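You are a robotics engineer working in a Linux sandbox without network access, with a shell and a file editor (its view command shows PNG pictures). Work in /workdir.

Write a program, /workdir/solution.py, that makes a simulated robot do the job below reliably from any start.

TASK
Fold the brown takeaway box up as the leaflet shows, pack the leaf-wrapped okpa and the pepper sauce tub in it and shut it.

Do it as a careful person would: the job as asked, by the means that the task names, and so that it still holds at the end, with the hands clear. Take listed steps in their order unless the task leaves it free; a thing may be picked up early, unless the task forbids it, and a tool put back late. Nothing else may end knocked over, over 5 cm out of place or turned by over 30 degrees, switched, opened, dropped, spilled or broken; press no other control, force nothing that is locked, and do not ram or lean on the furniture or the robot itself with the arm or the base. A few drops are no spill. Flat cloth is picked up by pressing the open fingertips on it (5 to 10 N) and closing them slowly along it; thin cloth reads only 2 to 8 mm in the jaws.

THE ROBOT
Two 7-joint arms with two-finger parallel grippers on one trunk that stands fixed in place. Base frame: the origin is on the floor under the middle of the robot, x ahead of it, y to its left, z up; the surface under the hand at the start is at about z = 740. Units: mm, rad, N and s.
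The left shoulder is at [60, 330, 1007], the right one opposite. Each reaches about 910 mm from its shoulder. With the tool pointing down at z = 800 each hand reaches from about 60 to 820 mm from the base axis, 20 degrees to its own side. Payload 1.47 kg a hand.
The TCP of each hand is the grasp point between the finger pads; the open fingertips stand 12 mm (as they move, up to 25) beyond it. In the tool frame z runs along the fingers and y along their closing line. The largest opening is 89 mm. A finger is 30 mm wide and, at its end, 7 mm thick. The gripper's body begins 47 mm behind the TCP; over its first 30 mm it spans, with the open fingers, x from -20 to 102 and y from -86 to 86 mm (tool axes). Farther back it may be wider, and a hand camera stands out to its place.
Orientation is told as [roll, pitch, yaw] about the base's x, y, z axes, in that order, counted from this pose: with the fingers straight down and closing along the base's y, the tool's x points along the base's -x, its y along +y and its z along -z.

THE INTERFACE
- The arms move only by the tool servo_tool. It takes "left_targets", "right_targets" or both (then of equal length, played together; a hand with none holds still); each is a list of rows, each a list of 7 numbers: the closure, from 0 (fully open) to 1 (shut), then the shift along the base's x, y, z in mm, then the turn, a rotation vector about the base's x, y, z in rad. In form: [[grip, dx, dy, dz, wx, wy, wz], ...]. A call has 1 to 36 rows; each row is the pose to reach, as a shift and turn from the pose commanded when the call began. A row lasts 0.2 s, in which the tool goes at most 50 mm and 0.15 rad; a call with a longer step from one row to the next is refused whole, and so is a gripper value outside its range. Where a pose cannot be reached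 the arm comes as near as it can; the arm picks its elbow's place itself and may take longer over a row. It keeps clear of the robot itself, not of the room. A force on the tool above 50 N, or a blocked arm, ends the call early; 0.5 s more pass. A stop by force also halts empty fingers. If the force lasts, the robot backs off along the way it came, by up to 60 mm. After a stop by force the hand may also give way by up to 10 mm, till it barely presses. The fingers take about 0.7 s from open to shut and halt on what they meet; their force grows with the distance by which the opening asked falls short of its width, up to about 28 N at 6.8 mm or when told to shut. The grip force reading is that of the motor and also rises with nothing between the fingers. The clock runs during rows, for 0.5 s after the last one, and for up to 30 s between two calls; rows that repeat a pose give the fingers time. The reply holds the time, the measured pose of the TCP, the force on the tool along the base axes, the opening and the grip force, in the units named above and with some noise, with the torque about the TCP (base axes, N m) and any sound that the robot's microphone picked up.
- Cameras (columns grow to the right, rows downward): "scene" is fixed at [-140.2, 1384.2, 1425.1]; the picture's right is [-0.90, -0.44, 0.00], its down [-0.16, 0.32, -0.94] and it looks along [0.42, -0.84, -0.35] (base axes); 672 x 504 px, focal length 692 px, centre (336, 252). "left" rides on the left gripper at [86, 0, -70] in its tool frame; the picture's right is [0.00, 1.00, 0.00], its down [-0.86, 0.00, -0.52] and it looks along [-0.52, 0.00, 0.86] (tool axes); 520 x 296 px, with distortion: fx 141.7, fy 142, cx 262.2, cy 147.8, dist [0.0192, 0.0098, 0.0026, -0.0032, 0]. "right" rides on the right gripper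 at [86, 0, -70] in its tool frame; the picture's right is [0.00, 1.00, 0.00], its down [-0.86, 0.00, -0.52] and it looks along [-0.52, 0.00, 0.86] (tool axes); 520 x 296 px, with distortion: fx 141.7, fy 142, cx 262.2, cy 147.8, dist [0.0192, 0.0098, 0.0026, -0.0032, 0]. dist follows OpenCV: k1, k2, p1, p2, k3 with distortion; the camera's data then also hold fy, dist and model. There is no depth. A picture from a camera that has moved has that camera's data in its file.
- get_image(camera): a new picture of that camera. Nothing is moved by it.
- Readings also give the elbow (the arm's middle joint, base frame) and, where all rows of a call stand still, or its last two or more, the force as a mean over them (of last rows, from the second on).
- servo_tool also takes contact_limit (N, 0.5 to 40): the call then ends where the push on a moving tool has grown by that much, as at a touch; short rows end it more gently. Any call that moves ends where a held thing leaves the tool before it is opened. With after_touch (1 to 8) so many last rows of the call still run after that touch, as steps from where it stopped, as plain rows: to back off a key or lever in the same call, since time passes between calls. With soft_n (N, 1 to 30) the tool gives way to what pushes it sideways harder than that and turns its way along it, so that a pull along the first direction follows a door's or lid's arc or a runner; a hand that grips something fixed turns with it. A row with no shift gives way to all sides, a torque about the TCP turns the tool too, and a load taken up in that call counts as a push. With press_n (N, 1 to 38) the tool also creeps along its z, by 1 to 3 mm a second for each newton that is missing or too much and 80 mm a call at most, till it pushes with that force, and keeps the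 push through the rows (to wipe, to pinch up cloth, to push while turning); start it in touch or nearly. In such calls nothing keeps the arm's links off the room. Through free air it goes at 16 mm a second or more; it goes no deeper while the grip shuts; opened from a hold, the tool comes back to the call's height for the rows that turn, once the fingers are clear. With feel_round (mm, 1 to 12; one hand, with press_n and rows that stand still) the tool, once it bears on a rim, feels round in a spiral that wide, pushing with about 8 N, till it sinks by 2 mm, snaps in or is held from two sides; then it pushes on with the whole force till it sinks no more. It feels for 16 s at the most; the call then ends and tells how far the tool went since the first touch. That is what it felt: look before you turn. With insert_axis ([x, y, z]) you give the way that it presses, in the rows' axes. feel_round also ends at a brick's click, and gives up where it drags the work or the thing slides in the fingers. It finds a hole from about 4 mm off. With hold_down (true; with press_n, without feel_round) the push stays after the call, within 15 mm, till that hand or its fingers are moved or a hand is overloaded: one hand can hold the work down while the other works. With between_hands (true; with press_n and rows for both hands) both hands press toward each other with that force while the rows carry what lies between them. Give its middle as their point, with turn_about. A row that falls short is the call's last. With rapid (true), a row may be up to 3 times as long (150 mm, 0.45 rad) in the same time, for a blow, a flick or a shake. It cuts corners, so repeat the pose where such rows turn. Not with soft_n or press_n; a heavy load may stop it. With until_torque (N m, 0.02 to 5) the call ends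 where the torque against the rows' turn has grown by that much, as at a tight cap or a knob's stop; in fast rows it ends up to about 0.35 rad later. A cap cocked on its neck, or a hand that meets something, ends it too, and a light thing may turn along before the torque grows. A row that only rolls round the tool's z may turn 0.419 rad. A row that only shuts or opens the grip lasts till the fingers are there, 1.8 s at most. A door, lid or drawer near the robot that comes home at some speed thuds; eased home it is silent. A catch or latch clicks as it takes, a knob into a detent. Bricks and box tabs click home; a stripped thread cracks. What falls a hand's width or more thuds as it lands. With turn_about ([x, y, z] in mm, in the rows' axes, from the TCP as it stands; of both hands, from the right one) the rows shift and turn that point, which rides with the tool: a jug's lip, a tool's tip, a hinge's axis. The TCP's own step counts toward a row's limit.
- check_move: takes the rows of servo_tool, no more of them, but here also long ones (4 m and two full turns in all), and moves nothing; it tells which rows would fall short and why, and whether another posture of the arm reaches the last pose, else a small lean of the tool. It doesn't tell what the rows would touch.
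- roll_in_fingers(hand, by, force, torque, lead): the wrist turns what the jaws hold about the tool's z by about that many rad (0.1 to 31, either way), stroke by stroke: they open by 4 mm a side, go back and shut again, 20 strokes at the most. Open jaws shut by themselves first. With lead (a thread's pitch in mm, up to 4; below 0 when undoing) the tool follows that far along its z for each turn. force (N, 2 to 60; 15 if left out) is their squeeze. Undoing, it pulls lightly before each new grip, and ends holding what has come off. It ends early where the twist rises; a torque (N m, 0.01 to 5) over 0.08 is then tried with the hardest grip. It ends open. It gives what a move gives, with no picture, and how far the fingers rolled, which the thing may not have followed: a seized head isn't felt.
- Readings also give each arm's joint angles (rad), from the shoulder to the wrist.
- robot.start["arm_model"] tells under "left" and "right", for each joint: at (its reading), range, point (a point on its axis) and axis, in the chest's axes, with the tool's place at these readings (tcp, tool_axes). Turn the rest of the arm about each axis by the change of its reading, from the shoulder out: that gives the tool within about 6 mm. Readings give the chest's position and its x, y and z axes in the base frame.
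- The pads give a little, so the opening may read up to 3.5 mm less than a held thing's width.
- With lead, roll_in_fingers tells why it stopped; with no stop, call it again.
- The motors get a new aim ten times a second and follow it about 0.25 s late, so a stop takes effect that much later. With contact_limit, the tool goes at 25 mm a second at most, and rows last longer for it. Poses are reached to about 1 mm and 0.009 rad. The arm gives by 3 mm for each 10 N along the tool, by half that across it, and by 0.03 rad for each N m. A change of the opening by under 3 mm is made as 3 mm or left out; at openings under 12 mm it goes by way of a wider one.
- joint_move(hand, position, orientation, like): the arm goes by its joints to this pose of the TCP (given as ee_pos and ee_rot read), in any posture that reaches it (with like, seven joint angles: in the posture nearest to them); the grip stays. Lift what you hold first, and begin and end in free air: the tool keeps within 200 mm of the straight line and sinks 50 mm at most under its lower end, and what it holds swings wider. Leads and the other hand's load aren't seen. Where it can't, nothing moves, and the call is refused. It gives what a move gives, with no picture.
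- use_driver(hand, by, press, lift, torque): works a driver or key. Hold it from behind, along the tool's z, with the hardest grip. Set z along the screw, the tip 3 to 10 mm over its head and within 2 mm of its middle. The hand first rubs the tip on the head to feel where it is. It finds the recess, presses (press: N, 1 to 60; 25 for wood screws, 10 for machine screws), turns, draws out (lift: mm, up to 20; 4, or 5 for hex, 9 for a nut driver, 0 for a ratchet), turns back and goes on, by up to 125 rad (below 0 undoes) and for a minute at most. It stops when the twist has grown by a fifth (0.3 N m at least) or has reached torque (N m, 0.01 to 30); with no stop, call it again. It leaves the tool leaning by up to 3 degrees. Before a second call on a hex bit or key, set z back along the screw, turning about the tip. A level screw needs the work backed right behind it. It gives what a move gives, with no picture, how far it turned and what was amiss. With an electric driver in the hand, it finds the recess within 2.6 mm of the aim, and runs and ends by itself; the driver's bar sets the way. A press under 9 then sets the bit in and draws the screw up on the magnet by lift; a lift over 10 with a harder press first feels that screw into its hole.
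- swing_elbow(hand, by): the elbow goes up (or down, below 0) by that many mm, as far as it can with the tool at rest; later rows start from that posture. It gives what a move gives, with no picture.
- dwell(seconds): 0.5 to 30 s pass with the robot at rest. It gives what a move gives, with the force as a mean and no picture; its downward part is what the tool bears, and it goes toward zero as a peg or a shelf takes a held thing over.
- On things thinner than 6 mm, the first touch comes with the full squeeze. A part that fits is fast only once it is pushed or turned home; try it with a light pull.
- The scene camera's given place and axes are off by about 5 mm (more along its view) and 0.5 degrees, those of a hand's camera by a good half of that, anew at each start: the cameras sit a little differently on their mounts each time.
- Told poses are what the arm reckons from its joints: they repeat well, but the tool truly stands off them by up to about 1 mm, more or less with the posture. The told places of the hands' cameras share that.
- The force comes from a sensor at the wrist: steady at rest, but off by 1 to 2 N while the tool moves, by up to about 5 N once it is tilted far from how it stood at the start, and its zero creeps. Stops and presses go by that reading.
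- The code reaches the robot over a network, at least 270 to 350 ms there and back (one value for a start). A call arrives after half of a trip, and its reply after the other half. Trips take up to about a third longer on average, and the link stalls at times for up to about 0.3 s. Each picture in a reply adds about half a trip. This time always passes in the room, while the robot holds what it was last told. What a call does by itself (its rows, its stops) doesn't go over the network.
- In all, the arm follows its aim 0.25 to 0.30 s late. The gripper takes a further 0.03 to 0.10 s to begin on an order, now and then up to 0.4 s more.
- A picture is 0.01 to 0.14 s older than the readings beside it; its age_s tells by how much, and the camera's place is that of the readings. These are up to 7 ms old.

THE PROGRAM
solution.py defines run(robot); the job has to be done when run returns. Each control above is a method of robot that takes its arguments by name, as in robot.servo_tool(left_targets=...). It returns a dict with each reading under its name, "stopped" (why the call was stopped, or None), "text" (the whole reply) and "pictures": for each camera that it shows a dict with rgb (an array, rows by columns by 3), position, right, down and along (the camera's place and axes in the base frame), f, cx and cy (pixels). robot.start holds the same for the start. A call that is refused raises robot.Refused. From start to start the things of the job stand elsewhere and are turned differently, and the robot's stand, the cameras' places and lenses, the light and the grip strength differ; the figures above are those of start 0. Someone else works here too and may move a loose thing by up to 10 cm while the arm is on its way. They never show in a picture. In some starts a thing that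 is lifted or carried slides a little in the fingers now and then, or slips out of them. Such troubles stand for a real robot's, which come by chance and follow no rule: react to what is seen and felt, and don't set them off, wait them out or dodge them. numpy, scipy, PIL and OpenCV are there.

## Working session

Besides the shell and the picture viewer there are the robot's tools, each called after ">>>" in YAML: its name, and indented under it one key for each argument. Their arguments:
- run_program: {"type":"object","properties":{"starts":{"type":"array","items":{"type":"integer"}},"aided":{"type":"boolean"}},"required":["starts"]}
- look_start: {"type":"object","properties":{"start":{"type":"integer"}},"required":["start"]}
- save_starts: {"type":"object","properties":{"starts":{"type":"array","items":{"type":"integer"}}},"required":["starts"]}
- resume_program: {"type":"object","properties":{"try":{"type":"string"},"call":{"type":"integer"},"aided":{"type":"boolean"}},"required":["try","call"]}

Start 0 reads:
time: 0.0
left_ee_pos: [416.7, 200.8, 1019.6]
left_ee_rot: [0.0, -0.002, 0.0]
left_ft_force: [0.0, 0.0, 0.0]
left_ft_torque: [0.0, 0.0, 0.0]
left_finger_gap: 88.8
left_finger_force: 0.1
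left_joint angles: [1.468, -0.6, -0.895, 2.201, -0.468, 1.367, -2.372]
left_elbow: [86.2, 472.1, 1267.1]
right_ee_pos: [383.0, -84.1, 1064.3]
right_ee_rot: [0.0, 0.0, 0.0]
right_ft_force: [0.0, 0.0, 0.0]
right_ft_torque: [0.0, 0.0, 0.0]
right_finger_gap: 88.8
right_finger_force: 0.0
right_joint angles: [0.768, -0.251, -0.103, 2.021, -0.026, 1.37, -2.466]
right_elbow: [47.9, -349.0, 1303.9]
chest position: [0.1, 0.1, 1007.1]
chest axes: [[1.0, 0.0004, 0.0], [-0.0004, 1.0, 0.0], [0.0, 0.0, 1.0]]
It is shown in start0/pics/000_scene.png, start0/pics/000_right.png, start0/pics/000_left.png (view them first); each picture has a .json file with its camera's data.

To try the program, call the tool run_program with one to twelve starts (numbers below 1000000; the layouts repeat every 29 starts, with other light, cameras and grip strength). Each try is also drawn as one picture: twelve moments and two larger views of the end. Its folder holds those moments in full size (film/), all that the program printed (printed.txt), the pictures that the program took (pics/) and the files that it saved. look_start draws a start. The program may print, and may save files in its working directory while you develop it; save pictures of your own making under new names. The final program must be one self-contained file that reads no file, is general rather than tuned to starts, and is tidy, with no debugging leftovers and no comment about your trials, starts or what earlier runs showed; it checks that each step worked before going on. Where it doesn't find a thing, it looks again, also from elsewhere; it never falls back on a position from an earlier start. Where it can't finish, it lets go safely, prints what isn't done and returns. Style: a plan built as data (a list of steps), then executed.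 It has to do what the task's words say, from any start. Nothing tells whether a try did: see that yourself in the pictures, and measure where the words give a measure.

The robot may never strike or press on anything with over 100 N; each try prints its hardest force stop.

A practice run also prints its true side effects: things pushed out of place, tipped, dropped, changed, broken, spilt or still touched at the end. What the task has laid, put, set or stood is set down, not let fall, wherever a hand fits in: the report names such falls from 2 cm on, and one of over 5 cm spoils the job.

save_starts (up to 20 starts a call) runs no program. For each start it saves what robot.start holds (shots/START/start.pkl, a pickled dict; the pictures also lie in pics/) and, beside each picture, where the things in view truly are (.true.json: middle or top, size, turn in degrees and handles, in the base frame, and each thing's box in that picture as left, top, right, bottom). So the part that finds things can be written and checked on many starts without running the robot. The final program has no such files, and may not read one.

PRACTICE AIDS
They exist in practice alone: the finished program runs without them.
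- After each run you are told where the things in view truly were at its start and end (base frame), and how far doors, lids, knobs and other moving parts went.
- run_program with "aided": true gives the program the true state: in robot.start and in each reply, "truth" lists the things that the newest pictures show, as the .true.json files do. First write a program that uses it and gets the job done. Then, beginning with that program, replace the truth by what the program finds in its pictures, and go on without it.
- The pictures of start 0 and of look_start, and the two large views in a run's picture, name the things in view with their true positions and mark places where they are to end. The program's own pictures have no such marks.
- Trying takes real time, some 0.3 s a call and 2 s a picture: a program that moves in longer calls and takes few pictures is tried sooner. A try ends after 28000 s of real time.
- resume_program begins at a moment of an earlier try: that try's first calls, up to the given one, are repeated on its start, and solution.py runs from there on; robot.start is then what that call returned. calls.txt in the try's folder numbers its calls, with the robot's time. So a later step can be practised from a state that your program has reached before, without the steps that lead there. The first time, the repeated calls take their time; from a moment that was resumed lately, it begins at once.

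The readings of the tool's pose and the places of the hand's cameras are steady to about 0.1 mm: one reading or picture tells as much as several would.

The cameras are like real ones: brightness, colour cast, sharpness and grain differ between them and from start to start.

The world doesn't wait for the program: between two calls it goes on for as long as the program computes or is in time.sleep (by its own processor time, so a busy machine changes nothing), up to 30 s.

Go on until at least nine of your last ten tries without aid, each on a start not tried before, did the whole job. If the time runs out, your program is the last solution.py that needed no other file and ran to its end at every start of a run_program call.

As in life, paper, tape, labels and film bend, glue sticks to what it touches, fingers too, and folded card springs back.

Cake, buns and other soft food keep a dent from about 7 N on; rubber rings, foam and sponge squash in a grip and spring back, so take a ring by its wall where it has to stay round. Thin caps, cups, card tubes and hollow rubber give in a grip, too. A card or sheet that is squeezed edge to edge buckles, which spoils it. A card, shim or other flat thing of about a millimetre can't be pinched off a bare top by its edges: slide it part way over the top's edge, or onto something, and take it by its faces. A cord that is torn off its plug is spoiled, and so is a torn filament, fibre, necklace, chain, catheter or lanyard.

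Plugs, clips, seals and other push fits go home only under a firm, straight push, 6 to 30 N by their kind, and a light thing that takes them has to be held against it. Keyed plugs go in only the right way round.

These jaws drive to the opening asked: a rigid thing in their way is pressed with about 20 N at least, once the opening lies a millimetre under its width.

```bash
cd /workdir; ls -laR . | head -50; cat start0/pics/*.json; nproc; free -g
```

```text
.:
total 16
drwxr-xr-x  4 agent agent 4096 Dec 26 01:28 .
drwxr-xr-x 22 root  root  4096 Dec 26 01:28 ..
drwxr-xr-x  2 agent agent 4096 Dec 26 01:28 pics
drwxr-xr-x  3 agent agent 4096 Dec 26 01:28 start0

./pics:
total 8
drwxr-xr-x 2 agent agent 4096 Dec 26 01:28 .
drwxr-xr-x 4 agent agent 4096 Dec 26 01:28 ..

./start0:
total 12
drwxr-xr-x 3 agent agent 4096 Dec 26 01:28 .
drwxr-xr-x 4 agent agent 4096 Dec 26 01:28 ..
drwxr-xr-x 2 agent agent 4096 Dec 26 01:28 pics

./start0/pics:
total 908
drwxr-xr-x 2 agent agent   4096 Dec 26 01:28 .
drwxr-xr-x 3 agent agent   4096 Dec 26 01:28 ..
-rw-r--r-- 1 agent agent    271 Jan  1  1970 000_left.json
-rw-r--r-- 1 agent agent 228573 Jan  1  1970 000_left.png
-rw-r--r-- 1 agent agent    269 Jan  1  1970 000_right.json
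-rw-r--r-- 1 agent agent 254926 Jan  1  1970 000_right.png
-rw-r--r-- 1 agent agent    199 Jan  1  1970 000_scene.json
-rw-r--r-- 1 agent agent 420075 Jan  1  1970 000_scene.png
{"position": [329.5, 200.9, 1088.9], "right": [-0.0005, 1.0, 0.0001], "down": [0.8547, 0.0004, 0.5189], "along": [0.5189, 0.0004, -0.8547], "f": 141.7, "cx": 262.2, "cy": 147.8, "fy": 142.0, "dist": [0.0192, 0.0098, 0.0026, -0.0032, 0], "model": "radial", "age_s": 0.019}{"position": [296.6, -83.7, 1133.7], "right": [0.0007, 1.0, 0.0], "down": [0.8557, -0.0006, 0.5176], "along": [0.5176, -0.0003, -0.8557], "f": 141.7, "cx": 262.2, "cy": 147.8, "fy": 142.0, "dist": [0.0192, 0.0098, 0.0026, -0.0032, 0], "model": "radial", "age_s": 0.024}{"position": [-140.2, 1384.2, 1425.1], "right": [-0.8956, -0.4449, 0.0], "down": [-0.1573, 0.3166, -0.9354], "along": [0.4162, -0.8377, -0.3535], "f": 692.4, "cx": 336.0, "cy": 252.0, "age_s": 0.078}2
               total        used        free      shared  buff/cache   available
Mem:               3           0           3           0           0           3
Swap:              0           0           0
```

View /workdir/start0/pics/000_scene.png

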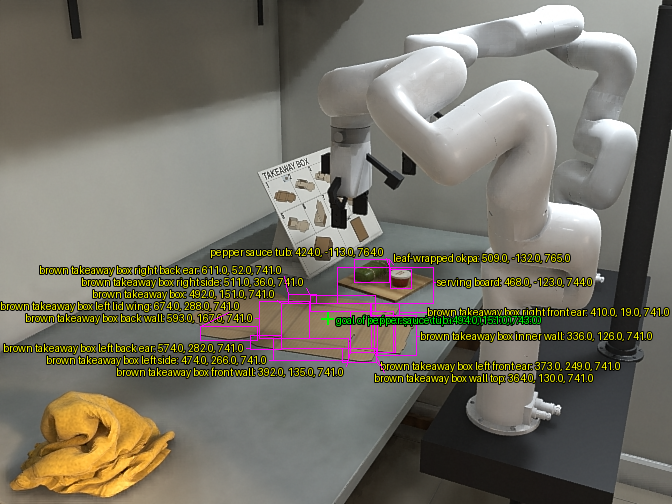

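View /workdir/start0/pics/000_right.png

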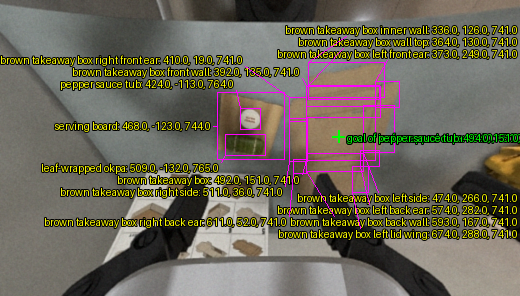

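View /workdir/start0/pics/000_left.png

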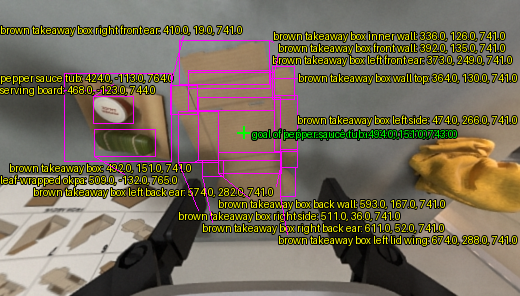

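>>> save_starts:
  starts: [0,1,2,3,4,5,6,7,8,9,10,11,12,13,14,15,16,17,18,19]

```text
shots/0: start.pkl, pics/000_scene.true.json, pics/000_right.true.json, pics/000_left.true.json
shots/1: start.pkl, pics/000_scene.true.json, pics/000_right.true.json, pics/000_left.true.json
shots/2: start.pkl, pics/000_scene.true.json, pics/000_right.true.json, pics/000_left.true.json
shots/3: start.pkl, pics/000_scene.true.json, pics/000_right.true.json, pics/000_left.true.json
shots/4: start.pkl, pics/000_scene.true.json, pics/000_right.true.json, pics/000_left.true.json
shots/5: start.pkl, pics/000_scene.true.json, pics/000_right.true.json, pics/000_left.true.json
shots/6: start.pkl, pics/000_scene.true.json, pics/000_right.true.json, pics/000_left.true.json
shots/7: start.pkl, pics/000_scene.true.json, pics/000_right.true.json, pics/000_left.true.json
shots/8: start.pkl, pics/000_scene.true.json, pics/000_right.true.json, pics/000_left.true.json
shots/9: start.pkl, pics/000_scene.true.json, pics/000_right.true.json, pics/000_left.true.json
shots/10: start.pkl, pics/000_scene.true.json, pics/000_right.true.json, pics/000_left.true.json
shots/11: start.pkl, pics/000_scene.true.json, pics/000_right.true.json, pics/000_left.true.json
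shots/12: start.pkl, pics/000_scene.true.json, pics/000_right.true.json, pics/000_left.true.json
shots/13: start.pkl, pics/000_scene.true.json, pics/000_right.true.json, pics/000_left.true.json
shots/14: start.pkl, pics/000_scene.true.json, pics/000_right.true.json, pics/000_left.true.json
shots/15: start.pkl, pics/000_scene.true.json, pics/000_right.true.json, pics/000_left.true.json
shots/16: start.pkl, pics/000_scene.true.json, pics/000_right.true.json, pics/000_left.true.json
shots/17: start.pkl, pics/000_scene.true.json, pics/000_right.true.json, pics/000_left.true.json
shots/18: start.pkl, pics/000_scene.true.json, pics/000_right.true.json, pics/000_left.true.json
shots/19: start.pkl, pics/000_scene.true.json, pics/000_right.true.json, pics/000_left.true.json
```

>>> save_starts:
  starts: [20,21,22,23,24,25,26,27,28]

```text
shots/20: start.pkl, pics/000_scene.true.json, pics/000_right.true.json, pics/000_left.true.json
shots/21: start.pkl, pics/000_scene.true.json, pics/000_right.true.json, pics/000_left.true.json
shots/22: start.pkl, pics/000_scene.true.json, pics/000_right.true.json, pics/000_left.true.json
shots/23: start.pkl, pics/000_scene.true.json, pics/000_right.true.json, pics/000_left.true.json
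shots/24: start.pkl, pics/000_scene.true.json, pics/000_right.true.json, pics/000_left.true.json
shots/25: start.pkl, pics/000_scene.true.json, pics/000_right.true.json, pics/000_left.true.json
shots/26: start.pkl, pics/000_scene.true.json, pics/000_right.true.json, pics/000_left.true.json
shots/27: start.pkl, pics/000_scene.true.json, pics/000_right.true.json, pics/000_left.true.json
shots/28: start.pkl, pics/000_scene.true.json, pics/000_right.true.json, pics/000_left.true.json
```

```bash
cd /workdir; ls shots/0 shots/0/pics; cat shots/0/pics/000_scene.true.json; echo; python3 -c "
import pickle
d=pickle.load(open('shots/0/start.pkl','rb'))
for k,v in d.items():
    if k=='pictures':
        for c,p in v.items(): print(c,{a:(b if a!='rgb' else b.shape) for a,b in p.items()})
    else: print(k,':',v)
"; python3 -V; pip list 2>/dev/null
```

```text
shots/0:
pics
start.pkl

shots/0/pics:
000_left.json
000_left.png
000_left.true.json
000_right.json
000_right.png
000_right.true.json
000_scene.json
000_scene.png
000_scene.true.json
{"time_s": 0.0, "things": [{"name": "brown takeaway box", "centre": [492.0, 151.0, 741.0], "size": [183.0, 153.0, 3.0], "yaw": -81.0, "tilt": 0, "foot_top_z": [740.0, 743.0], "box": [281, 303, 371, 348]}, {"name": "leaf-wrapped okpa", "centre": [509.0, -132.0, 765.0], "size": [115.0, 53.0, 32.0], "yaw": -100.0, "tilt": 1, "foot_top_z": [748.0, 781.0], "box": [354, 259, 389, 282]}, {"name": "brown takeaway box inside", "top": [494.0, 151.0, 743.0], "size": [156.0, 116.0], "yaw": -81.0}, {"name": "pepper sauce tub", "centre": [424.0, -113.0, 764.0], "size": [53.0, 53.0, 31.0], "yaw": -103.0, "tilt": 0, "foot_top_z": [749.0, 780.0], "box": [390, 269, 411, 288]}, {"name": "brown takeaway box left front ear", "centre": [373.0, 249.0, 741.0], "handles":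 [[352.0, 236.0, 741.0]], "moves": "turns", "axis": [-0.16, 0.99, 0.0], "pivot": [401.0, 255.0, 741.0], "now": -0.0, "shut_open": [90.0, 0.0], "box": [342, 348, 376, 362]}, {"name": "brown takeaway box front wall", "centre": [392.0, 135.0, 741.0], "moves": "turns", "axis": [-0.16, 0.99, 0.0], "pivot": [417.0, 139.0, 741.0], "now": -0.0, "shut_open": [90.0, 0.0], "box": [350, 311, 393, 352]}, {"name": "brown takeaway box left side", "centre": [474.0, 266.0, 741.0], "moves": "turns", "axis": [0.99, 0.16, 0.0], "pivot": [478.0, 241.0, 741.0], "now": 0.0, "shut_open": [90.0, 0.0], "box": [273, 338, 348, 360]}, {"name": "brown takeaway box wall top", "centre": [364.0, 130.0, 741.0], "moves": "turns", "axis": [-0.16, 0.99, 0.0], "pivot": [367.0, 131.0, 741.0], "now": -0.0, "shut_open": [90.0, 0.0], "box": [374, 315, 395, 352]}, {"name": "brown takeaway box inner wall", "centre": [336.0, 126.0, 741.0], "handles": [[320.0, 123.0, 741.0]], "moves": "turns", "axis": [-0.16, 0.99, 0.0], "pivot": [361.0, 130.0, 741.0], "now": -0.0, "shut_open": [90.0, 0.0], "box": [377, 315, 416, 355]}, {"name": "brown takeaway box left back ear", "centre": [574.0, 282.0, 741.0], "handles": [[596.0, 276.0, 741.0]], "moves": "turns", "axis": [0.16, -0.99, 0.0], "pivot": [546.0, 278.0, 741.0], "now": 0.0, "shut_open": [90.0, 0.0], "box": [250, 335, 281, 349]}, {"name": "brown takeaway box back wall", "centre": [593.0, 167.0, 741.0], "moves": "turns", "axis": [0.16, -0.99, 0.0], "pivot": [568.0, 163.0, 741.0], "now": -0.0, "shut_open": [90.0, 0.0], "box": [259, 301, 309, 338]}, {"name": "brown takeaway box right front ear", "centre": [410.0, 19.0, 741.0], "handles": [[387.0, 20.0, 741.0]], "moves": "turns", "axis": [-0.16, 0.99, 0.0], "pivot": [439.0, 23.0, 741.0], "now": -0.0, "shut_open": [90.0, 0.0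], "box": [370, 303, 399, 315]}, {"name": "serving board", "centre": [468.0, -123.0, 744.0], "size": [170.0, 180.0, 9.0], "yaw": -103.0, "tilt": 0, "foot_top_z": [740.0, 749.0], "box": [337, 267, 433, 303]}, {"name": "brown takeaway box right side", "centre": [511.0, 36.0, 741.0], "moves": "turns", "axis": [-0.99, -0.16, 0.0], "pivot": [507.0, 61.0, 741.0], "now": 0.0, "shut_open": [90.0, 0.0], "box": [310, 295, 375, 311]}, {"name": "brown takeaway box right back ear", "centre": [611.0, 52.0, 741.0], "handles": [[631.0, 60.0, 741.0]], "moves": "turns", "axis": [0.16, -0.99, 0.0], "pivot": [583.0, 47.0, 741.0], "now": 0.0, "shut_open": [90.0, 0.0], "box": [288, 294, 316, 303]}, {"name": "brown takeaway box left lid wing", "centre": [674.0, 288.0, 741.0], "handles": [[683.0, 304.0, 741.0]], "moves": "turns", "axis": [0.99, 0.16, 0.0], "pivot": [674.0, 269.0, 741.0], "now": 0.0, "shut_open": [90.0, 0.0], "box": [200, 326, 257, 340]}]}
stopped : None
text : time: 0.0
left_ee_pos: [416.7, 200.8, 1019.6]
left_ee_rot: [0.0, -0.002, 0.0]
left_ft_force: [0.0, 0.0, 0.0]
left_ft_torque: [0.0, 0.0, 0.0]
left_finger_gap: 88.8
left_finger_force: 0.1
left_joint angles: [1.468, -0.6, -0.895, 2.201, -0.468, 1.367, -2.372]
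left_elbow: [86.2, 472.1, 1267.1]
right_ee_pos: [383.0, -84.1, 1064.3]
right_ee_rot: [0.0, 0.0, 0.0]
right_ft_force: [0.0, 0.0, 0.0]
right_ft_torque: [0.0, 0.0, 0.0]
right_finger_gap: 88.8
right_finger_force: 0.0
right_joint angles: [0.768, -0.251, -0.103, 2.021, -0.026, 1.37, -2.466]
right_elbow: [47.9, -349.0, 1303.9]
chest position: [0.1, 0.1, 1007.1]
chest axes: [[1.0, 0.0004, 0.0], [-0.0004, 1.0, 0.0], [0.0, 0.0, 1.0]]
time : 0.0
left_ee_pos : [416.7, 200.8, 1019.6]
left_ee_rot : [0.0, -0.002, 0.0]
left_ft_force : [0.0, 0.0, 0.0]
left_ft_torque : [0.0, 0.0, 0.0]
left_finger_gap : 88.8
left_finger_force : 0.1
left_joint angles : [1.468, -0.6, -0.895, 2.201, -0.468, 1.367, -2.372]
left_elbow : [86.2, 472.1, 1267.1]
right_ee_pos : [383.0, -84.1, 1064.3]
right_ee_rot : [0.0, 0.0, 0.0]
right_ft_force : [0.0, 0.0, 0.0]
right_ft_torque : [0.0, 0.0, 0.0]
right_finger_gap : 88.8
right_finger_force : 0.0
right_joint angles : [0.768, -0.251, -0.103, 2.021, -0.026, 1.37, -2.466]
right_elbow : [47.9, -349.0, 1303.9]
chest position : [0.1, 0.1, 1007.1]
chest axes : [[1.0, 0.0004, 0.0], [-0.0004, 1.0, 0.0], [0.0, 0.0, 1.0]]
scene {'position': array([-140.2, 1384.2, 1425.1]), 'right': array([-0.8956, -0.4449,  0.    ]), 'down': array([-0.1573,  0.3166, -0.9354]), 'along': array([ 0.4162, -0.8377, -0.3535]), 'f': 692.4, 'cx': 336.0, 'cy': 252.0, 'age_s': 0.078, 'rgb': (504, 672, 3)}
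right {'position': array([ 296.6,  -83.7, 1133.7]), 'right': array([7.e-04, 1.e+00, 0.e+00]), 'down': array([ 8.557e-01, -6.000e-04,  5.176e-01]), 'along': array([ 5.176e-01, -3.000e-04, -8.557e-01]), 'f': 141.7, 'cx': 262.2, 'cy': 147.8, 'fy': 142.0, 'dist': array([ 0.0192,  0.0098,  0.0026, -0.0032,  0.    ]), 'model': 'radial', 'age_s': 0.024, 'rgb': (296, 520, 3)}
left {'position': array([ 329.5,  200.9, 1088.9]), 'right': array([-5.e-04,  1.e+00,  1.e-04]), 'down': array([8.547e-01, 4.000e-04, 5.189e-01]), 'along': array([ 5.189e-01,  4.000e-04, -8.547e-01]), 'f': 141.7, 'cx': 262.2, 'cy': 147.8, 'fy': 142.0, 'dist': array([ 0.0192,  0.0098,  0.0026, -0.0032,  0.    ]), 'model': 'radial', 'age_s': 0.019, 'rgb': (296, 520, 3)}
arm_model : {'left': {'at': [1.46835, -0.5997, -0.89466, 2.20121, -0.4674, 1.36659, -2.3719], 'range': [[-3.05433, 3.05433], [-2.02458, 2.05949], [-3.05433, 3.05433], [-0.05236, 3.15905], [-3.05433, 3.05433], [-1.65806, 3.10669], [-3.05433, 3.05433]], 'point': [[60.0, 330.0, 0.0], [60.0, 330.0, 0.0], [43.1, 494.5, 241.9], [86.6, 471.7, 260.4], [361.8, 253.6, 259.3], [361.8, 253.6, 259.3], [416.5, 200.7, 162.4]], 'axis': [[0.0, 0.0, -1.0], [0.9948, 0.1023, 0.0], [0.0577, -0.5615, -0.8255], [0.5566, 0.7045, -0.4403], [-0.7035, 0.6816, 0.2013], [0.696, 0.718, 0.0012], [-0.0019, 0.0002, 1.0]], 'slides': [False, False, False, False, False, False, False], 'tcp': [416.8, 200.7, 12.6], 'tool_axes': [[-1.0, 0.0002, -0.0019], [0.0002, 1.0, -0.0002], [0.0019, -0.0002, -1.0]]}, 'right': {'at': [0.76812, -0.25063, -0.10263, 2.02161, -0.02618, 1.36956, -2.46667], 'range': [[-3.05433, 3.05433], [-2.02458, 2.05949], [-3.05433, 3.05433], [-0.05236, 3.15905], [-3.05433, 3.05433], [-1.65806, 3.10669], [-3.05433, 3.05433]], 'point': [[60.0, -330.0, 0.0], [60.0, -330.0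, 0.0], [7.7, -380.5, 283.8], [47.9, -349.2, 296.8], [323.5, -131.7, 304.2], [323.5, -131.7, 304.2], [382.8, -84.3, 207.2]], 'axis': [[0.0, 0.0, 1.0], [-0.6947, 0.7193, 0.0], [-0.1784, -0.1723, 0.9688], [-0.6198, 0.7844, 0.0254], [0.7656, 0.6114, -0.2], [-0.6241, 0.7814, -0.0003], [0.0001, -0.0004, -1.0]], 'slides': [False, False, False, False, False, False, False], 'tcp': [382.9, -84.3, 57.4], 'tool_axes': [[-1.0, 0.001, -0.0001], [0.001, 1.0, -0.0004], [0.0001, -0.0004, -1.0]]}}
Python 3.13.15
```

View /workdir/shots/0/pics/000_scene.png

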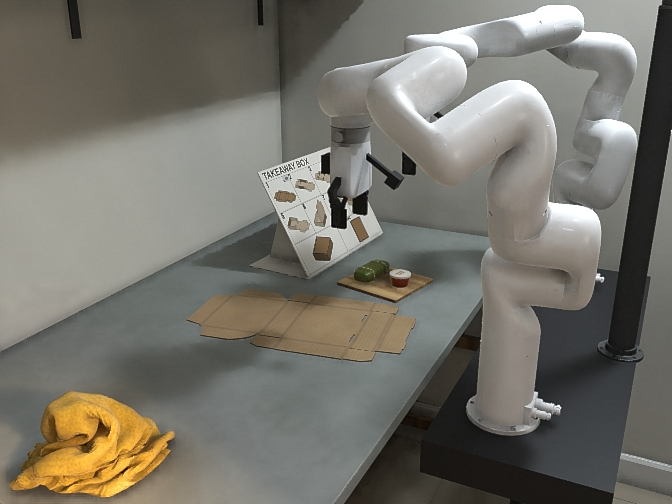

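```bash
cd /workdir; mkdir -p v; cat > mont.py <<'E'
import sys
from PIL import Image, ImageDraw
def mont(files,out,cols,scale=1.0,labels=None):
    ims=[Image.open(f).convert('RGB') if isinstance(f,str) else f for f in files]
    ims=[i.resize((int(i.width*scale),int(i.height*scale)),Image.LANCZOS) for i in ims]
    w=max(i.width for i in ims);h=max(i.height for i in ims)
    rows=(len(ims)+cols-1)//cols
    M=Image.new('RGB',(w*cols,h*rows))
    for k,i in enumerate(ims):
        M.paste(i,((k%cols)*w,(k//cols)*h))
        if labels: ImageDraw.Draw(M).text(((k%cols)*w+3,(k//cols)*h+3),str(labels[k]),fill=(255,255,0))
    M.save(out)
E
python3 -c "
from mont import mont
mont([f'shots/{i}/pics/000_scene.png' for i in range(1,13)],'v/m1.png',4,0.72,list(range(1,13)))
"
python3 - <<'E'
import json
for s in range(29):
    T={}
    for c in ['scene','left','right']:
        for t in json.load(open(f'/workdir/shots/{s}/pics/000_{c}.true.json'))['things']: T[t['name']]=t
    b=T['brown takeaway box'];o=T.get('leaf-wrapped okpa');u=T.get('pepper sauce tub');sb=T.get('serving board')
    print(s,b['centre'],b['size'],b['yaw'],'| okpa',o['centre'],o['size'],o['yaw'],'| tub',u['centre'],u['size'],'|',sb['centre'], len(T))
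    if s==0: print(list(T))
    names=globals().setdefault('names',set()); names|=set(T)
print(names)
E
```

```text
0 [492.0, 151.0, 741.0] [183.0, 153.0, 3.0] -81.0 | okpa [509.0, -132.0, 765.0] [115.0, 53.0, 32.0] -100.0 | tub [424.0, -113.0, 764.0] [53.0, 53.0, 31.0] | [468.0, -123.0, 744.0] 16
['brown takeaway box', 'leaf-wrapped okpa', 'brown takeaway box inside', 'pepper sauce tub', 'brown takeaway box left front ear', 'brown takeaway box front wall', 'brown takeaway box left side', 'brown takeaway box wall top', 'brown takeaway box inner wall', 'brown takeaway box left back ear', 'brown takeaway box back wall', 'brown takeaway box right front ear', 'serving board', 'brown takeaway box right side', 'brown takeaway box right back ear', 'brown takeaway box left lid wing']
1 [605.0, 177.0, 741.0] [183.0, 153.0, 3.0] 31.0 | okpa [551.0, -208.0, 765.0] [115.0, 53.0, 32.0] -132.0 | tub [490.0, -146.0, 764.0] [53.0, 53.0, 31.0] | [522.0, -178.0, 744.0] 16
2 [504.0, 182.0, 741.0] [183.0, 153.0, 3.0] -65.0 | okpa [459.0, -139.0, 765.0] [115.0, 53.0, 32.0] 66.0 | tub [537.0, -179.0, 764.0] [53.0, 53.0, 31.0] | [497.0, -159.0, 744.0] 16
3 [533.0, 140.0, 741.0] [183.0, 153.0, 3.0] -50.0 | okpa [466.0, -154.0, 765.0] [115.0, 53.0, 32.0] -109.0 | tub [386.0, -121.0, 764.0] [53.0, 53.0, 31.0] | [427.0, -138.0, 744.0] 16
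4 [435.0, 120.0, 741.0] [183.0, 153.0, 3.0] -30.0 | okpa [437.0, -304.0, 765.0] [115.0, 53.0, 32.0] -127.0 | tub [370.0, -248.0, 764.0] [53.0, 53.0, 31.0] | [405.0, -277.0, 744.0] 16
5 [537.0, 27.0, 741.0] [183.0, 153.0, 3.0] -92.0 | okpa [465.0, -211.0, 765.0] [115.0, 53.0, 32.0] 6.0 | tub [469.0, -298.0, 764.0] [53.0, 53.0, 31.0] | [467.0, -253.0, 744.0] 16
6 [364.0, 241.0, 741.0] [183.0, 153.0, 3.0] -99.0 | okpa [407.0, -24.0, 765.0] [115.0, 53.0, 32.0] -60.0 | tub [330.0, -64.0, 764.0] [53.0, 53.0, 31.0] | [370.0, -43.0, 744.0] 16
7 [480.0, 283.0, 741.0] [183.0, 153.0, 3.0] -10.0 | okpa [323.0, -125.0, 765.0] [115.0, 53.0, 32.0] 91.0 | tub [410.0, -128.0, 764.0] [53.0, 53.0, 31.0] | [365.0, -127.0, 744.0] 16
8 [487.0, 133.0, 741.0] [183.0, 153.0, 3.0] -59.0 | okpa [380.0, -239.0, 765.0] [115.0, 53.0, 32.0] 110.0 | tub [463.0, -214.0, 764.0] [53.0, 53.0, 31.0] | [420.0, -227.0, 744.0] 16
9 [428.0, 228.0, 741.0] [183.0, 153.0, 3.0] -57.0 | okpa [408.0, -102.0, 765.0] [115.0, 53.0, 32.0] 97.0 | tub [495.0, -96.0, 764.0] [53.0, 53.0, 31.0] | [450.0, -99.0, 744.0] 16
10 [539.0, 119.0, 741.0] [183.0, 153.0, 3.0] -91.0 | okpa [510.0, -270.0, 765.0] [115.0, 53.0, 32.0] 175.0 | tub [522.0, -184.0, 764.0] [53.0, 53.0, 31.0] | [516.0, -229.0, 744.0] 16
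11 [401.0, 245.0, 741.0] [183.0, 153.0, 3.0] -94.0 | okpa [271.0, -49.0, 765.0] [115.0, 53.0, 32.0] 116.0 | tub [352.0, -15.0, 764.0] [53.0, 53.0, 31.0] | [310.0, -32.0, 744.0] 16
12 [466.0, 180.0, 741.0] [183.0, 153.0, 3.0] -72.0 | okpa [428.0, -210.0, 765.0] [115.0, 53.0, 32.0] 169.0 | tub [450.0, -125.0, 764.0] [53.0, 53.0, 31.0] | [439.0, -169.0, 744.0] 16
13 [441.0, 136.0, 741.0] [183.0, 153.0, 3.0] -101.0 | okpa [283.0, -168.0, 765.0] [115.0, 53.0, 32.0] 87.0 | tub [370.0, -178.0, 764.0] [53.0, 53.0, 31.0] | [325.0, -173.0, 744.0] 16
14 [521.0, 270.0, 741.0] [183.0, 153.0, 3.0] -96.0 | okpa [467.0, -46.0, 765.0] [115.0, 53.0, 32.0] -3.0 | tub [458.0, -133.0, 764.0] [53.0, 53.0, 31.0] | [463.0, -88.0, 744.0] 16
15 [471.0, 168.0, 741.0] [183.0, 153.0, 3.0] -109.0 | okpa [344.0, -108.0, 765.0] [115.0, 53.0, 32.0] -37.0 | tub [288.0, -175.0, 764.0] [53.0, 53.0, 31.0] | [317.0, -141.0, 744.0] 16Traceback (most recent call last):
  File "<stdin>", line 7, in <module>
TypeError: 'NoneType' object is not subscriptable
```

View /workdir/v/m1.png

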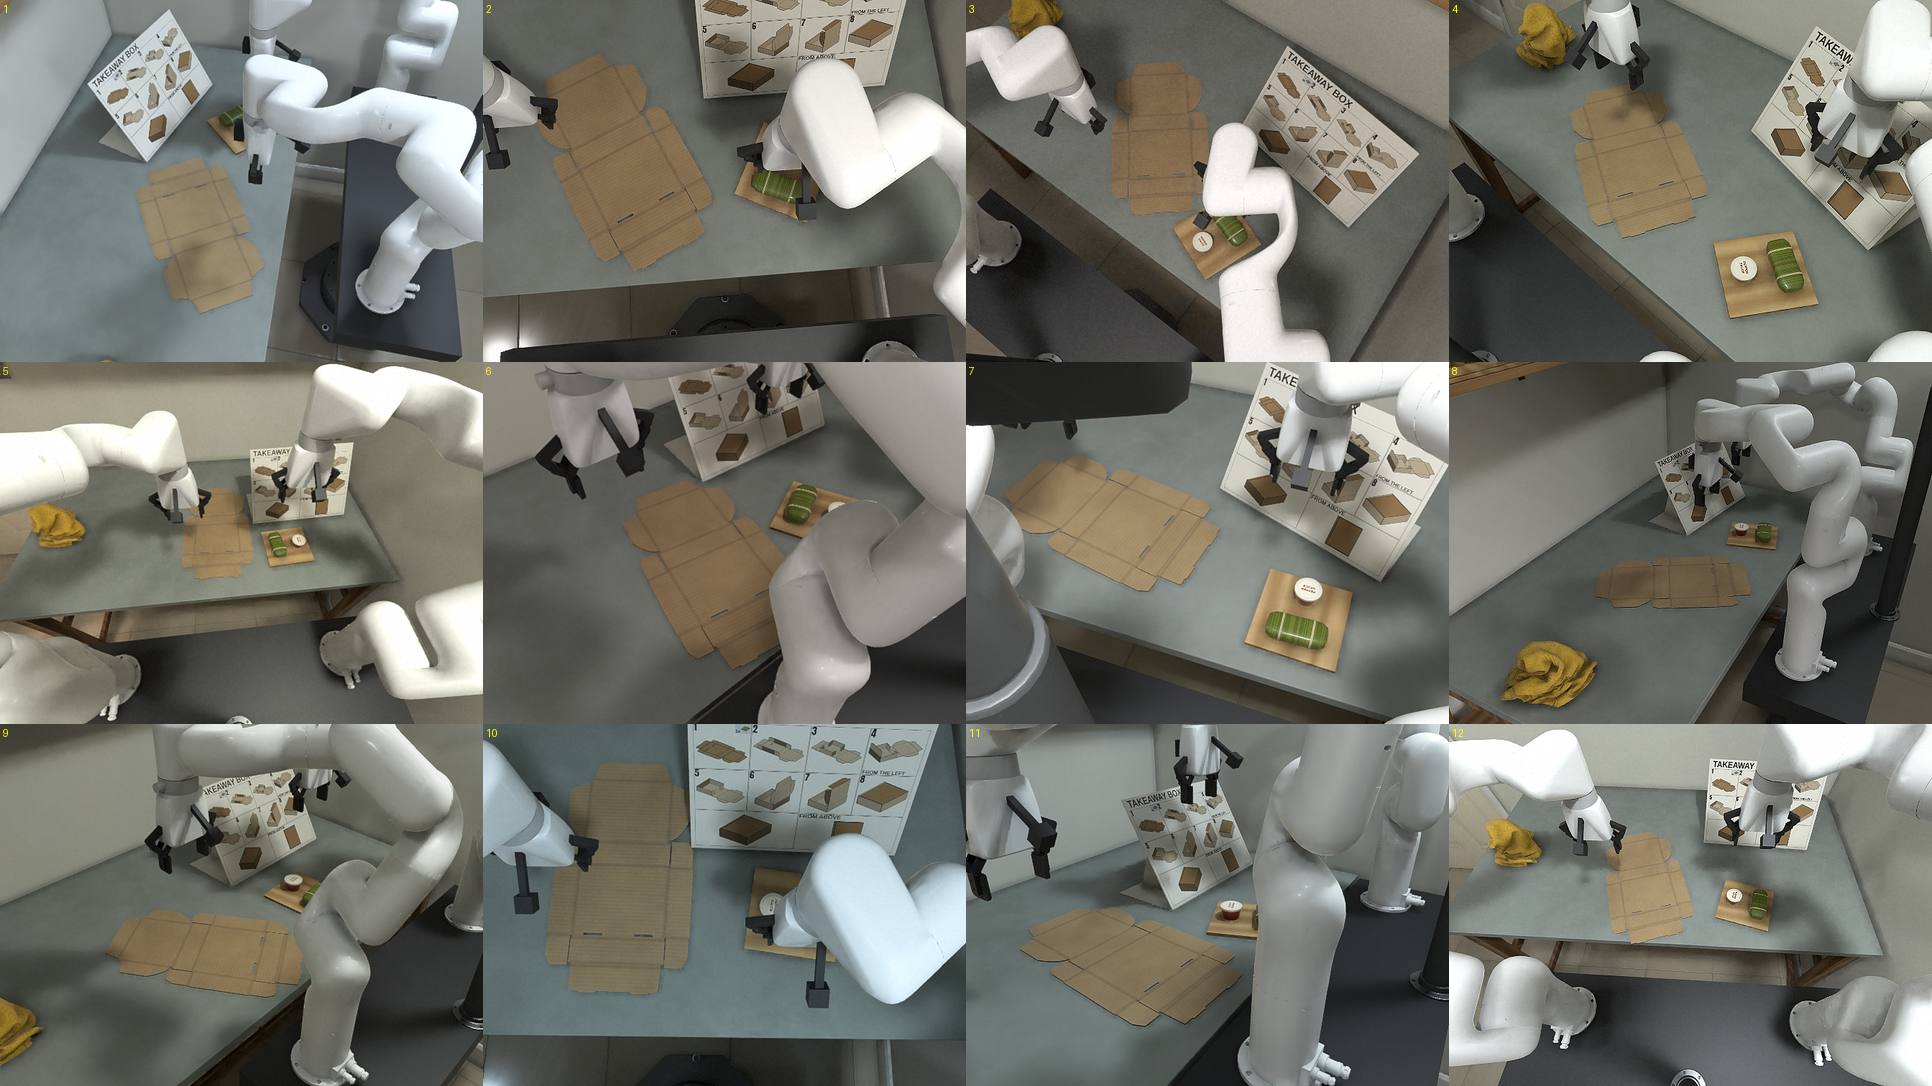

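```bash
cd /workdir; python3 - <<'E'
import json,pickle
names=set()
for s in range(29):
    T={}
    for c in ['scene','left','right']:
        for t in json.load(open(f'/workdir/shots/{s}/pics/000_{c}.true.json'))['things']: T[t['name']]=t
    g=lambda n,k: T.get(n,{}).get(k)
    d=pickle.load(open(f'shots/{s}/start.pkl','rb'))
    print(s,g('brown takeaway box','centre'),g('brown takeaway box','yaw'),'| okpa',g('leaf-wrapped okpa','centre'),g('leaf-wrapped okpa','yaw'),'| tub',g('pepper sauce tub','centre'),'|',g('serving board','centre'), len(T), d['left_ee_pos'],d['right_ee_pos'],d['left_ee_rot'],d['chest position'], d['pictures']['left']['f'], d['pictures']['scene']['position'])
    names|=set(T)
print(names)
s=10
T={}
for c in ['scene','left','right']:
    for t in json.load(open(f'/workdir/shots/{s}/pics/000_{c}.true.json'))['things']: T[t['name']]=t
for t in T.values(): print(t)
E
python3 -c "
from mont import mont
mont([f'shots/{i}/pics/000_scene.png' for i in range(13,29)],'v/m2.png',4,0.72,list(range(13,29)))
from PIL import Image
Image.open('shots/10/pics/000_scene.png').resize((2016,1512),Image.LANCZOS).save('v/a.png')
"
```

```text
0 [492.0, 151.0, 741.0] -81.0 | okpa [509.0, -132.0, 765.0] -100.0 | tub [424.0, -113.0, 764.0] | [468.0, -123.0, 744.0] 16 [416.7, 200.8, 1019.6] [383.0, -84.1, 1064.3] [0.0, -0.002, 0.0] [0.1, 0.1, 1007.1] 141.7 [-140.2 1384.2 1425.1]
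1 [605.0, 177.0, 741.0] 31.0 | okpa [551.0, -208.0, 765.0] -132.0 | tub [490.0, -146.0, 764.0] | [522.0, -178.0, 744.0] 16 [406.2, 221.0, 1051.3] [463.9, -177.8, 975.2] [0.0, 0.0, 0.0] [0.2, -0.2, 1007.0] 141.7 [ 317.7  887.8 1862. ]
2 [504.0, 182.0, 741.0] -65.0 | okpa [459.0, -139.0, 765.0] 66.0 | tub [537.0, -179.0, 764.0] | [497.0, -159.0, 744.0] 16 [568.0, 326.8, 979.2] [446.0, -124.4, 1040.6] [0.0, 0.0, 0.0] [-0.0, -0.0, 1006.9] 141.7 [ 256.3   -5.  1768. ]
3 [533.0, 140.0, 741.0] -50.0 | okpa [466.0, -154.0, 765.0] -109.0 | tub [386.0, -121.0, 764.0] | [427.0, -138.0, 744.0] 16 [402.3, 228.4, 1061.6] [435.9, -156.2, 1071.8] [0.0, 0.0, 0.002] [0.2, -0.1, 1007.1] 141.7 [ 128.  -325.7 2072.1]
4 [435.0, 120.0, 741.0] -30.0 | okpa [437.0, -304.0, 765.0] -127.0 | tub [370.0, -248.0, 764.0] | [405.0, -277.0, 744.0] 16 [440.7, 142.1, 1024.7] [552.7, -297.5, 1002.7] [0.0, 0.0, 0.002] [0.2, 0.0, 1007.1] 141.7 [   3.6 -418.9 1584.4]
5 [537.0, 27.0, 741.0] -92.0 | okpa [465.0, -211.0, 765.0] 6.0 | tub [469.0, -298.0, 764.0] | [467.0, -253.0, 744.0] 16 [450.2, 107.0, 994.4] [408.2, -217.9, 1076.7] [0.0, 0.0, 0.002] [-0.1, -0.1, 1006.8] 141.7 [ -27.2   -8.1 1493.9]
6 [364.0, 241.0, 741.0] -99.0 | okpa [407.0, -24.0, 765.0] -60.0 | tub [330.0, -64.0, 764.0] | [370.0, -43.0, 744.0] 16 [439.9, 398.7, 1058.1] [516.4, -23.2, 984.8] [0.0, -0.002, 0.0] [-0.0, 0.1, 1007.2] 141.7 [ -50.7  569.4 1480.4]
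7 [480.0, 283.0, 741.0] -10.0 | okpa [323.0, -125.0, 765.0] 91.0 | tub [410.0, -128.0, 764.0] | [365.0, -127.0, 744.0] 16 [480.8, 424.2, 980.7] [456.5, -75.8, 1013.9] [0.0, 0.0, 0.002] [0.2, -0.2, 1007.0] 141.7 [-160.9 -116.9 1587.9]
8 [487.0, 133.0, 741.0] -59.0 | okpa [380.0, -239.0, 765.0] 110.0 | tub [463.0, -214.0, 764.0] | [420.0, -227.0, 744.0] 16 [450.7, 108.0, 1051.0] [517.3, -306.5, 1012.7] [0.0, -0.002, 0.002] [-0.1, 0.0, 1007.2] 141.7 [-146.6 1313.6 1713.6]
9 [428.0, 228.0, 741.0] -57.0 | okpa [408.0, -102.0, 765.0] 97.0 | tub [495.0, -96.0, 764.0] | [450.0, -99.0, 744.0] 16 [434.4, 345.9, 1065.4] [454.0, -90.8, 1042.9] [-0.002, -0.002, 0.0] [0.1, 0.0, 1006.8] 141.7 [-260.7  883.5 1583.5]
10 [539.0, 119.0, 741.0] -91.0 | okpa [510.0, -270.0, 765.0] 175.0 | tub [522.0, -184.0, 764.0] | [516.0, -229.0, 744.0] 16 [536.5, 176.9, 980.9] [416.1, -203.0, 1020.4] [-0.002, -0.002, 0.003] [0.0, -0.0, 1007.0] 141.7 [ 270.1  -87.8 1711. ]
11 [401.0, 245.0, 741.0] -94.0 | okpa [271.0, -49.0, 765.0] 116.0 | tub [352.0, -15.0, 764.0] | [310.0, -32.0, 744.0] 16 [461.7, 444.0, 978.1] [461.4, -40.2, 1027.1] [0.0, 0.002, 0.0] [0.1, 0.1, 1006.8] 141.7 [ -92.4  747.7 1210.3]
12 [466.0, 180.0, 741.0] -72.0 | okpa [428.0, -210.0, 765.0] 169.0 | tub [450.0, -125.0, 764.0] | [439.0, -169.0, 744.0] 16 [455.6, 278.4, 980.2] [442.2, -135.4, 1042.5] [0.0, -0.002, 0.0] [0.0, 0.0, 1007.1] 141.7 [ -30.5    3.6 1489.8]
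13 [441.0, 136.0, 741.0] -101.0 | okpa [283.0, -168.0, 765.0] 87.0 | tub [370.0, -178.0, 764.0] | [325.0, -173.0, 744.0] 16 [440.9, 141.2, 1036.5] [434.7, -158.2, 1058.1] [0.0, 0.0, 0.002] [-0.2, -0.2, 1006.7] 141.7 [ -26.6  642.2 1230.1]
14 [521.0, 270.0, 741.0] -96.0 | okpa [467.0, -46.0, 765.0] -3.0 | tub [458.0, -133.0, 764.0] | [463.0, -88.0, 744.0] 16 [393.8, 360.2, 1079.2] [460.7, -41.9, 982.5] [0.004, 0.002, 0.002] [-0.1, 0.2, 1007.1] 141.7 [-209.9  891.2 2128.1]
15 [471.0, 168.0, 741.0] -109.0 | okpa [344.0, -108.0, 765.0] -37.0 | tub [288.0, -175.0, 764.0] | [317.0, -141.0, 744.0] 16 [431.3, 167.2, 1036.7] [443.0, -133.1, 1054.0] [0.0, 0.0, 0.0] [-0.2, 0.0, 1006.9] 141.7 [-161.3  268.6 1568. ]
16 [406.0, 77.0, 741.0] -5.0 | okpa [502.0, -212.0, 765.0] -78.0 | tub [416.0, -226.0, 764.0] | None 16 [466.0, 158.4, 980.6] [405.9, -222.6, 1078.2] [0.0, 0.0, 0.002] [-0.1, -0.1, 1006.9] 141.7 [ 113.1  688.1 1391.7]
17 [471.0, 73.0, 741.0] -81.0 | okpa [323.0, -268.0, 765.0] 67.0 | tub [402.0, -306.0, 764.0] | [361.0, -286.0, 744.0] 16 [487.9, 102.8, 1033.0] [412.0, -318.0, 1023.9] [0.0, 0.0, 0.002] [0.1, 0.0, 1006.8] 141.7 [ 107.1  944.2 1516.4]
18 [515.0, 93.0, 741.0] -70.0 | okpa [486.0, -198.0, 765.0] 28.0 | tub [522.0, -277.0, 764.0] | [503.0, -236.0, 744.0] 16 [455.5, 82.1, 1013.1] [389.7, -249.0, 1077.6] [0.0, 0.0, 0.0] [-0.0, 0.1, 1007.0] 141.7 [ 290.9 -263.8 1743.7]
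19 [362.0, 29.0, 741.0] -95.0 | okpa [396.0, -279.0, 765.0] -123.0 | tub [325.0, -228.0, 764.0] | [362.0, -254.0, 744.0] 16 [502.8, 85.6, 1070.6] [434.6, -386.8, 1036.1] [0.0, 0.0, 0.0] [0.0, -0.0, 1007.1] 141.7 [  23.5 -350.  2068.6]
20 [411.0, 222.0, 741.0] -59.0 | okpa [367.0, -87.0, 765.0] -25.0 | tub [326.0, -164.0, 764.0] | [347.0, -124.0, 744.0] 16 [402.7, 227.9, 1077.9] [459.1, -59.6, 1033.3] [-0.004, -0.002, 0.002] [0.1, -0.0, 1006.9] 141.7 [ -34.3   13.6 1487.1]
21 [535.0, 137.0, 741.0] -77.0 | okpa [437.0, -225.0, 765.0] -131.0 | tub [375.0, -165.0, 764.0] | [407.0, -196.0, 744.0] 16 [361.6, 149.6, 1082.6] [469.2, -191.8, 1057.1] [0.0, 0.0, 0.0] [-0.0, 0.0, 1007.0] 141.7 [ -18.7  647.4 1241.4]
22 [507.0, 116.0, 741.0] -108.0 | okpa [459.0, -165.0, 765.0] 51.0 | tub [524.0, -223.0, 764.0] | [490.0, -193.0, 744.0] 16 [425.5, 181.3, 1061.4] [576.0, -266.8, 981.3] [0.001, 0.002, 0.0] [-0.1, 0.1, 1006.8] 141.7 [ 429.9  673.4 1394.2]
23 [443.0, 226.0, 741.0] -105.0 | okpa [455.0, -119.0, 765.0] -147.0 | tub [412.0, -43.0, 764.0] | [434.0, -82.0, 744.0] 16 [397.7, 237.6, 1059.4] [458.2, -68.6, 1015.7] [0.0, -0.002, 0.004] [-0.1, -0.1, 1006.9] 141.7 [-1407.9  1505.8  2288.7]
24 [379.0, 38.0, 741.0] -89.0 | okpa [309.0, -212.0, 765.0] 26.0 | tub [342.0, -292.0, 764.0] | [325.0, -250.0, 744.0] 16 [389.5, 39.8, 1082.7] [453.7, -460.5, 1026.5] [0.0, 0.0, 0.0] [0.0, -0.1, 1006.9] 141.7 [ 403.   614.7 1327.9]
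25 [392.0, 147.0, 741.0] -87.0 | okpa [288.0, -135.0, 765.0] 103.0 | tub [373.0, -119.0, 764.0] | [329.0, -127.0, 744.0] 16 [415.2, 204.4, 1077.0] [440.6, -140.7, 1029.9] [0.0, 0.0, 0.0] [0.1, -0.2, 1007.1] 141.7 [ -37.4   10.4 1483.5]
26 [415.0, 167.0, 741.0] -101.0 | okpa [429.0, -120.0, 765.0] -103.0 | tub [345.0, -96.0, 764.0] | [388.0, -108.0, 744.0] 16 [450.1, 227.3, 983.9] [385.2, -70.8, 1070.8] [0.0, 0.0, 0.0] [0.0, -0.1, 1007.0] 141.7 [   9.    28.7 2075.2]
27 [439.0, 40.0, 741.0] -78.0 | okpa [380.0, -212.0, 765.0] 30.0 | tub [420.0, -290.0, 764.0] | [399.0, -250.0, 744.0] 16 [452.6, 96.1, 1048.4] [459.8, -239.8, 1024.7] [0.0, 0.0, 0.0] [-0.0, -0.0, 1006.9] 141.7 [-183.5  177.1 1447. ]
28 [430.0, 87.0, 741.0] -92.0 | okpa [346.0, -211.0, 765.0] 19.0 | tub [370.0, -295.0, 764.0] | [357.0, -251.0, 744.0] 16 [449.4, 110.6, 991.3] [454.3, -280.2, 995.9] [0.0, 0.0, 0.0] [-0.0, -0.1, 1007.1] 141.7 [-342.8  277.2 1109.8]
{'brown takeaway box right side', 'brown takeaway box left side', 'pepper sauce tub', 'brown takeaway box left front ear', 'brown takeaway box right back ear', 'brown takeaway box wall top', 'leaf-wrapped okpa', 'brown takeaway box left back ear', 'brown takeaway box back wall', 'brown takeaway box front wall', 'brown takeaway box lid flap', 'brown takeaway box right front ear', 'brown takeaway box left lid wing', 'brown takeaway box inner wall', 'brown takeaway box inside', 'box leaflet', 'serving board', 'brown takeaway box lid', 'brown takeaway box right lid wing', 'brown takeaway box'}
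{'name': 'brown takeaway box', 'centre': [539.0, 119.0, 741.0], 'size': [183.0, 153.0, 3.0], 'yaw': -91.0, 'tilt': 0, 'foot_top_z': [740.0, 743.0], 'box': [334, 120, 424, 169]}
{'name': 'leaf-wrapped okpa', 'centre': [510.0, -270.0, 765.0], 'size': [115.0, 53.0, 32.0], 'yaw': 175.0, 'tilt': 1, 'foot_top_z': [748.0, 781.0], 'box': [226, 121, 248, 161]}
{'name': 'brown takeaway box inside', 'top': [541.0, 119.0, 743.0], 'size': [156.0, 116.0], 'yaw': -91.0}
{'name': 'pepper sauce tub', 'centre': [522.0, -184.0, 764.0], 'size': [53.0, 53.0, 31.0], 'yaw': 172.0, 'tilt': 0, 'foot_top_z': [749.0, 780.0], 'box': [260, 136, 280, 157]}
{'name': 'brown takeaway box left side', 'centre': [542.0, 236.0, 741.0], 'moves': 'turns', 'axis': [1.0, -0.02, 0.0], 'pivot': [541.0, 210.0, 741.0], 'now': 0.0, 'shut_open': [90.0, 0.0], 'box': [394, 123, 445, 169]}
{'name': 'brown takeaway box front wall', 'centre': [437.0, 121.0, 741.0], 'moves': 'turns', 'axis': [0.02, 1.0, 0.0], 'pivot': [462.0, 121.0, 741.0], 'now': -0.0, 'shut_open': [90.0, 0.0], 'box': [351, 99, 440, 122]}
{'name': 'brown takeaway box left front ear', 'centre': [439.0, 238.0, 741.0], 'handles': [[416.0, 228.0, 741.0]], 'moves': 'turns', 'axis': [0.02, 1.0, 0.0], 'pivot': [468.0, 238.0, 741.0], 'now': -0.0, 'shut_open': [90.0, 0.0], 'box': [424, 98, 459, 124]}
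{'name': 'brown takeaway box left back ear', 'centre': [643.0, 233.0, 741.0], 'handles': [[664.0, 223.0, 741.0]], 'moves': 'turns', 'axis': [-0.02, -1.0, 0.0], 'pivot': [615.0, 234.0, 741.0], 'now': 0.0, 'shut_open': [90.0, 0.0], 'box': [386, 168, 410, 182]}
{'name': 'brown takeaway box back wall', 'centre': [641.0, 117.0, 741.0], 'moves': 'turns', 'axis': [-0.02, -1.0, 0.0], 'pivot': [615.0, 117.0, 741.0], 'now': -0.0, 'shut_open': [90.0, 0.0], 'box': [331, 167, 393, 181]}
{'name': 'brown takeaway box wall top', 'centre': [409.0, 122.0, 741.0], 'moves': 'turns', 'axis': [0.02, 1.0, 0.0], 'pivot': [412.0, 122.0, 741.0], 'now': -0.0, 'shut_open': [90.0, 0.0], 'box': [359, 97, 440, 103]}
{'name': 'brown takeaway box inner wall', 'centre': [381.0, 122.0, 741.0], 'handles': [[364.0, 123.0, 741.0]], 'moves': 'turns', 'axis': [0.02, 1.0, 0.0], 'pivot': [406.0, 122.0, 741.0], 'now': -0.0, 'shut_open': [90.0, 0.0], 'box': [360, 72, 456, 100]}
{'name': 'serving board', 'centre': [516.0, -229.0, 744.0], 'size': [170.0, 180.0, 9.0], 'yaw': 172.0, 'tilt': 0, 'foot_top_z': [740.0, 749.0], 'box': [220, 105, 293, 168]}
{'name': 'brown takeaway box right side', 'centre': [536.0, 2.0, 741.0], 'moves': 'turns', 'axis': [-1.0, 0.02, 0.0], 'pivot': [537.0, 27.0, 741.0], 'now': 0.0, 'shut_open': [90.0, 0.0], 'box': [319, 122, 351, 167]}
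{'name': 'brown takeaway box right front ear', 'centre': [434.0, 5.0, 741.0], 'handles': [[411.0, 9.0, 741.0]], 'moves': 'turns', 'axis': [0.02, 1.0, 0.0], 'pivot': [463.0, 3.0, 741.0], 'now': -0.0, 'shut_open': [90.0, 0.0], 'box': [333, 98, 359, 122]}
{'name': 'brown takeaway box right back ear', 'centre': [638.0, 0.0, 741.0], 'handles': [[659.0, 4.0, 741.0]], 'moves': 'turns', 'axis': [-0.02, -1.0, 0.0], 'pivot': [609.0, 0.0, 741.0], 'now': 0.0, 'shut_open': [90.0, 0.0], 'box': [316, 166, 334, 178]}
{'name': 'brown takeaway box lid', 'centre': [737.0, 114.0, 741.0], 'moves': 'turns', 'axis': [-0.02, -1.0, 0.0], 'pivot': [665.0, 116.0, 741.0], 'now': 0.0, 'shut_open': [90.0, 0.0], 'box': [335, 179, 384, 209]}
```

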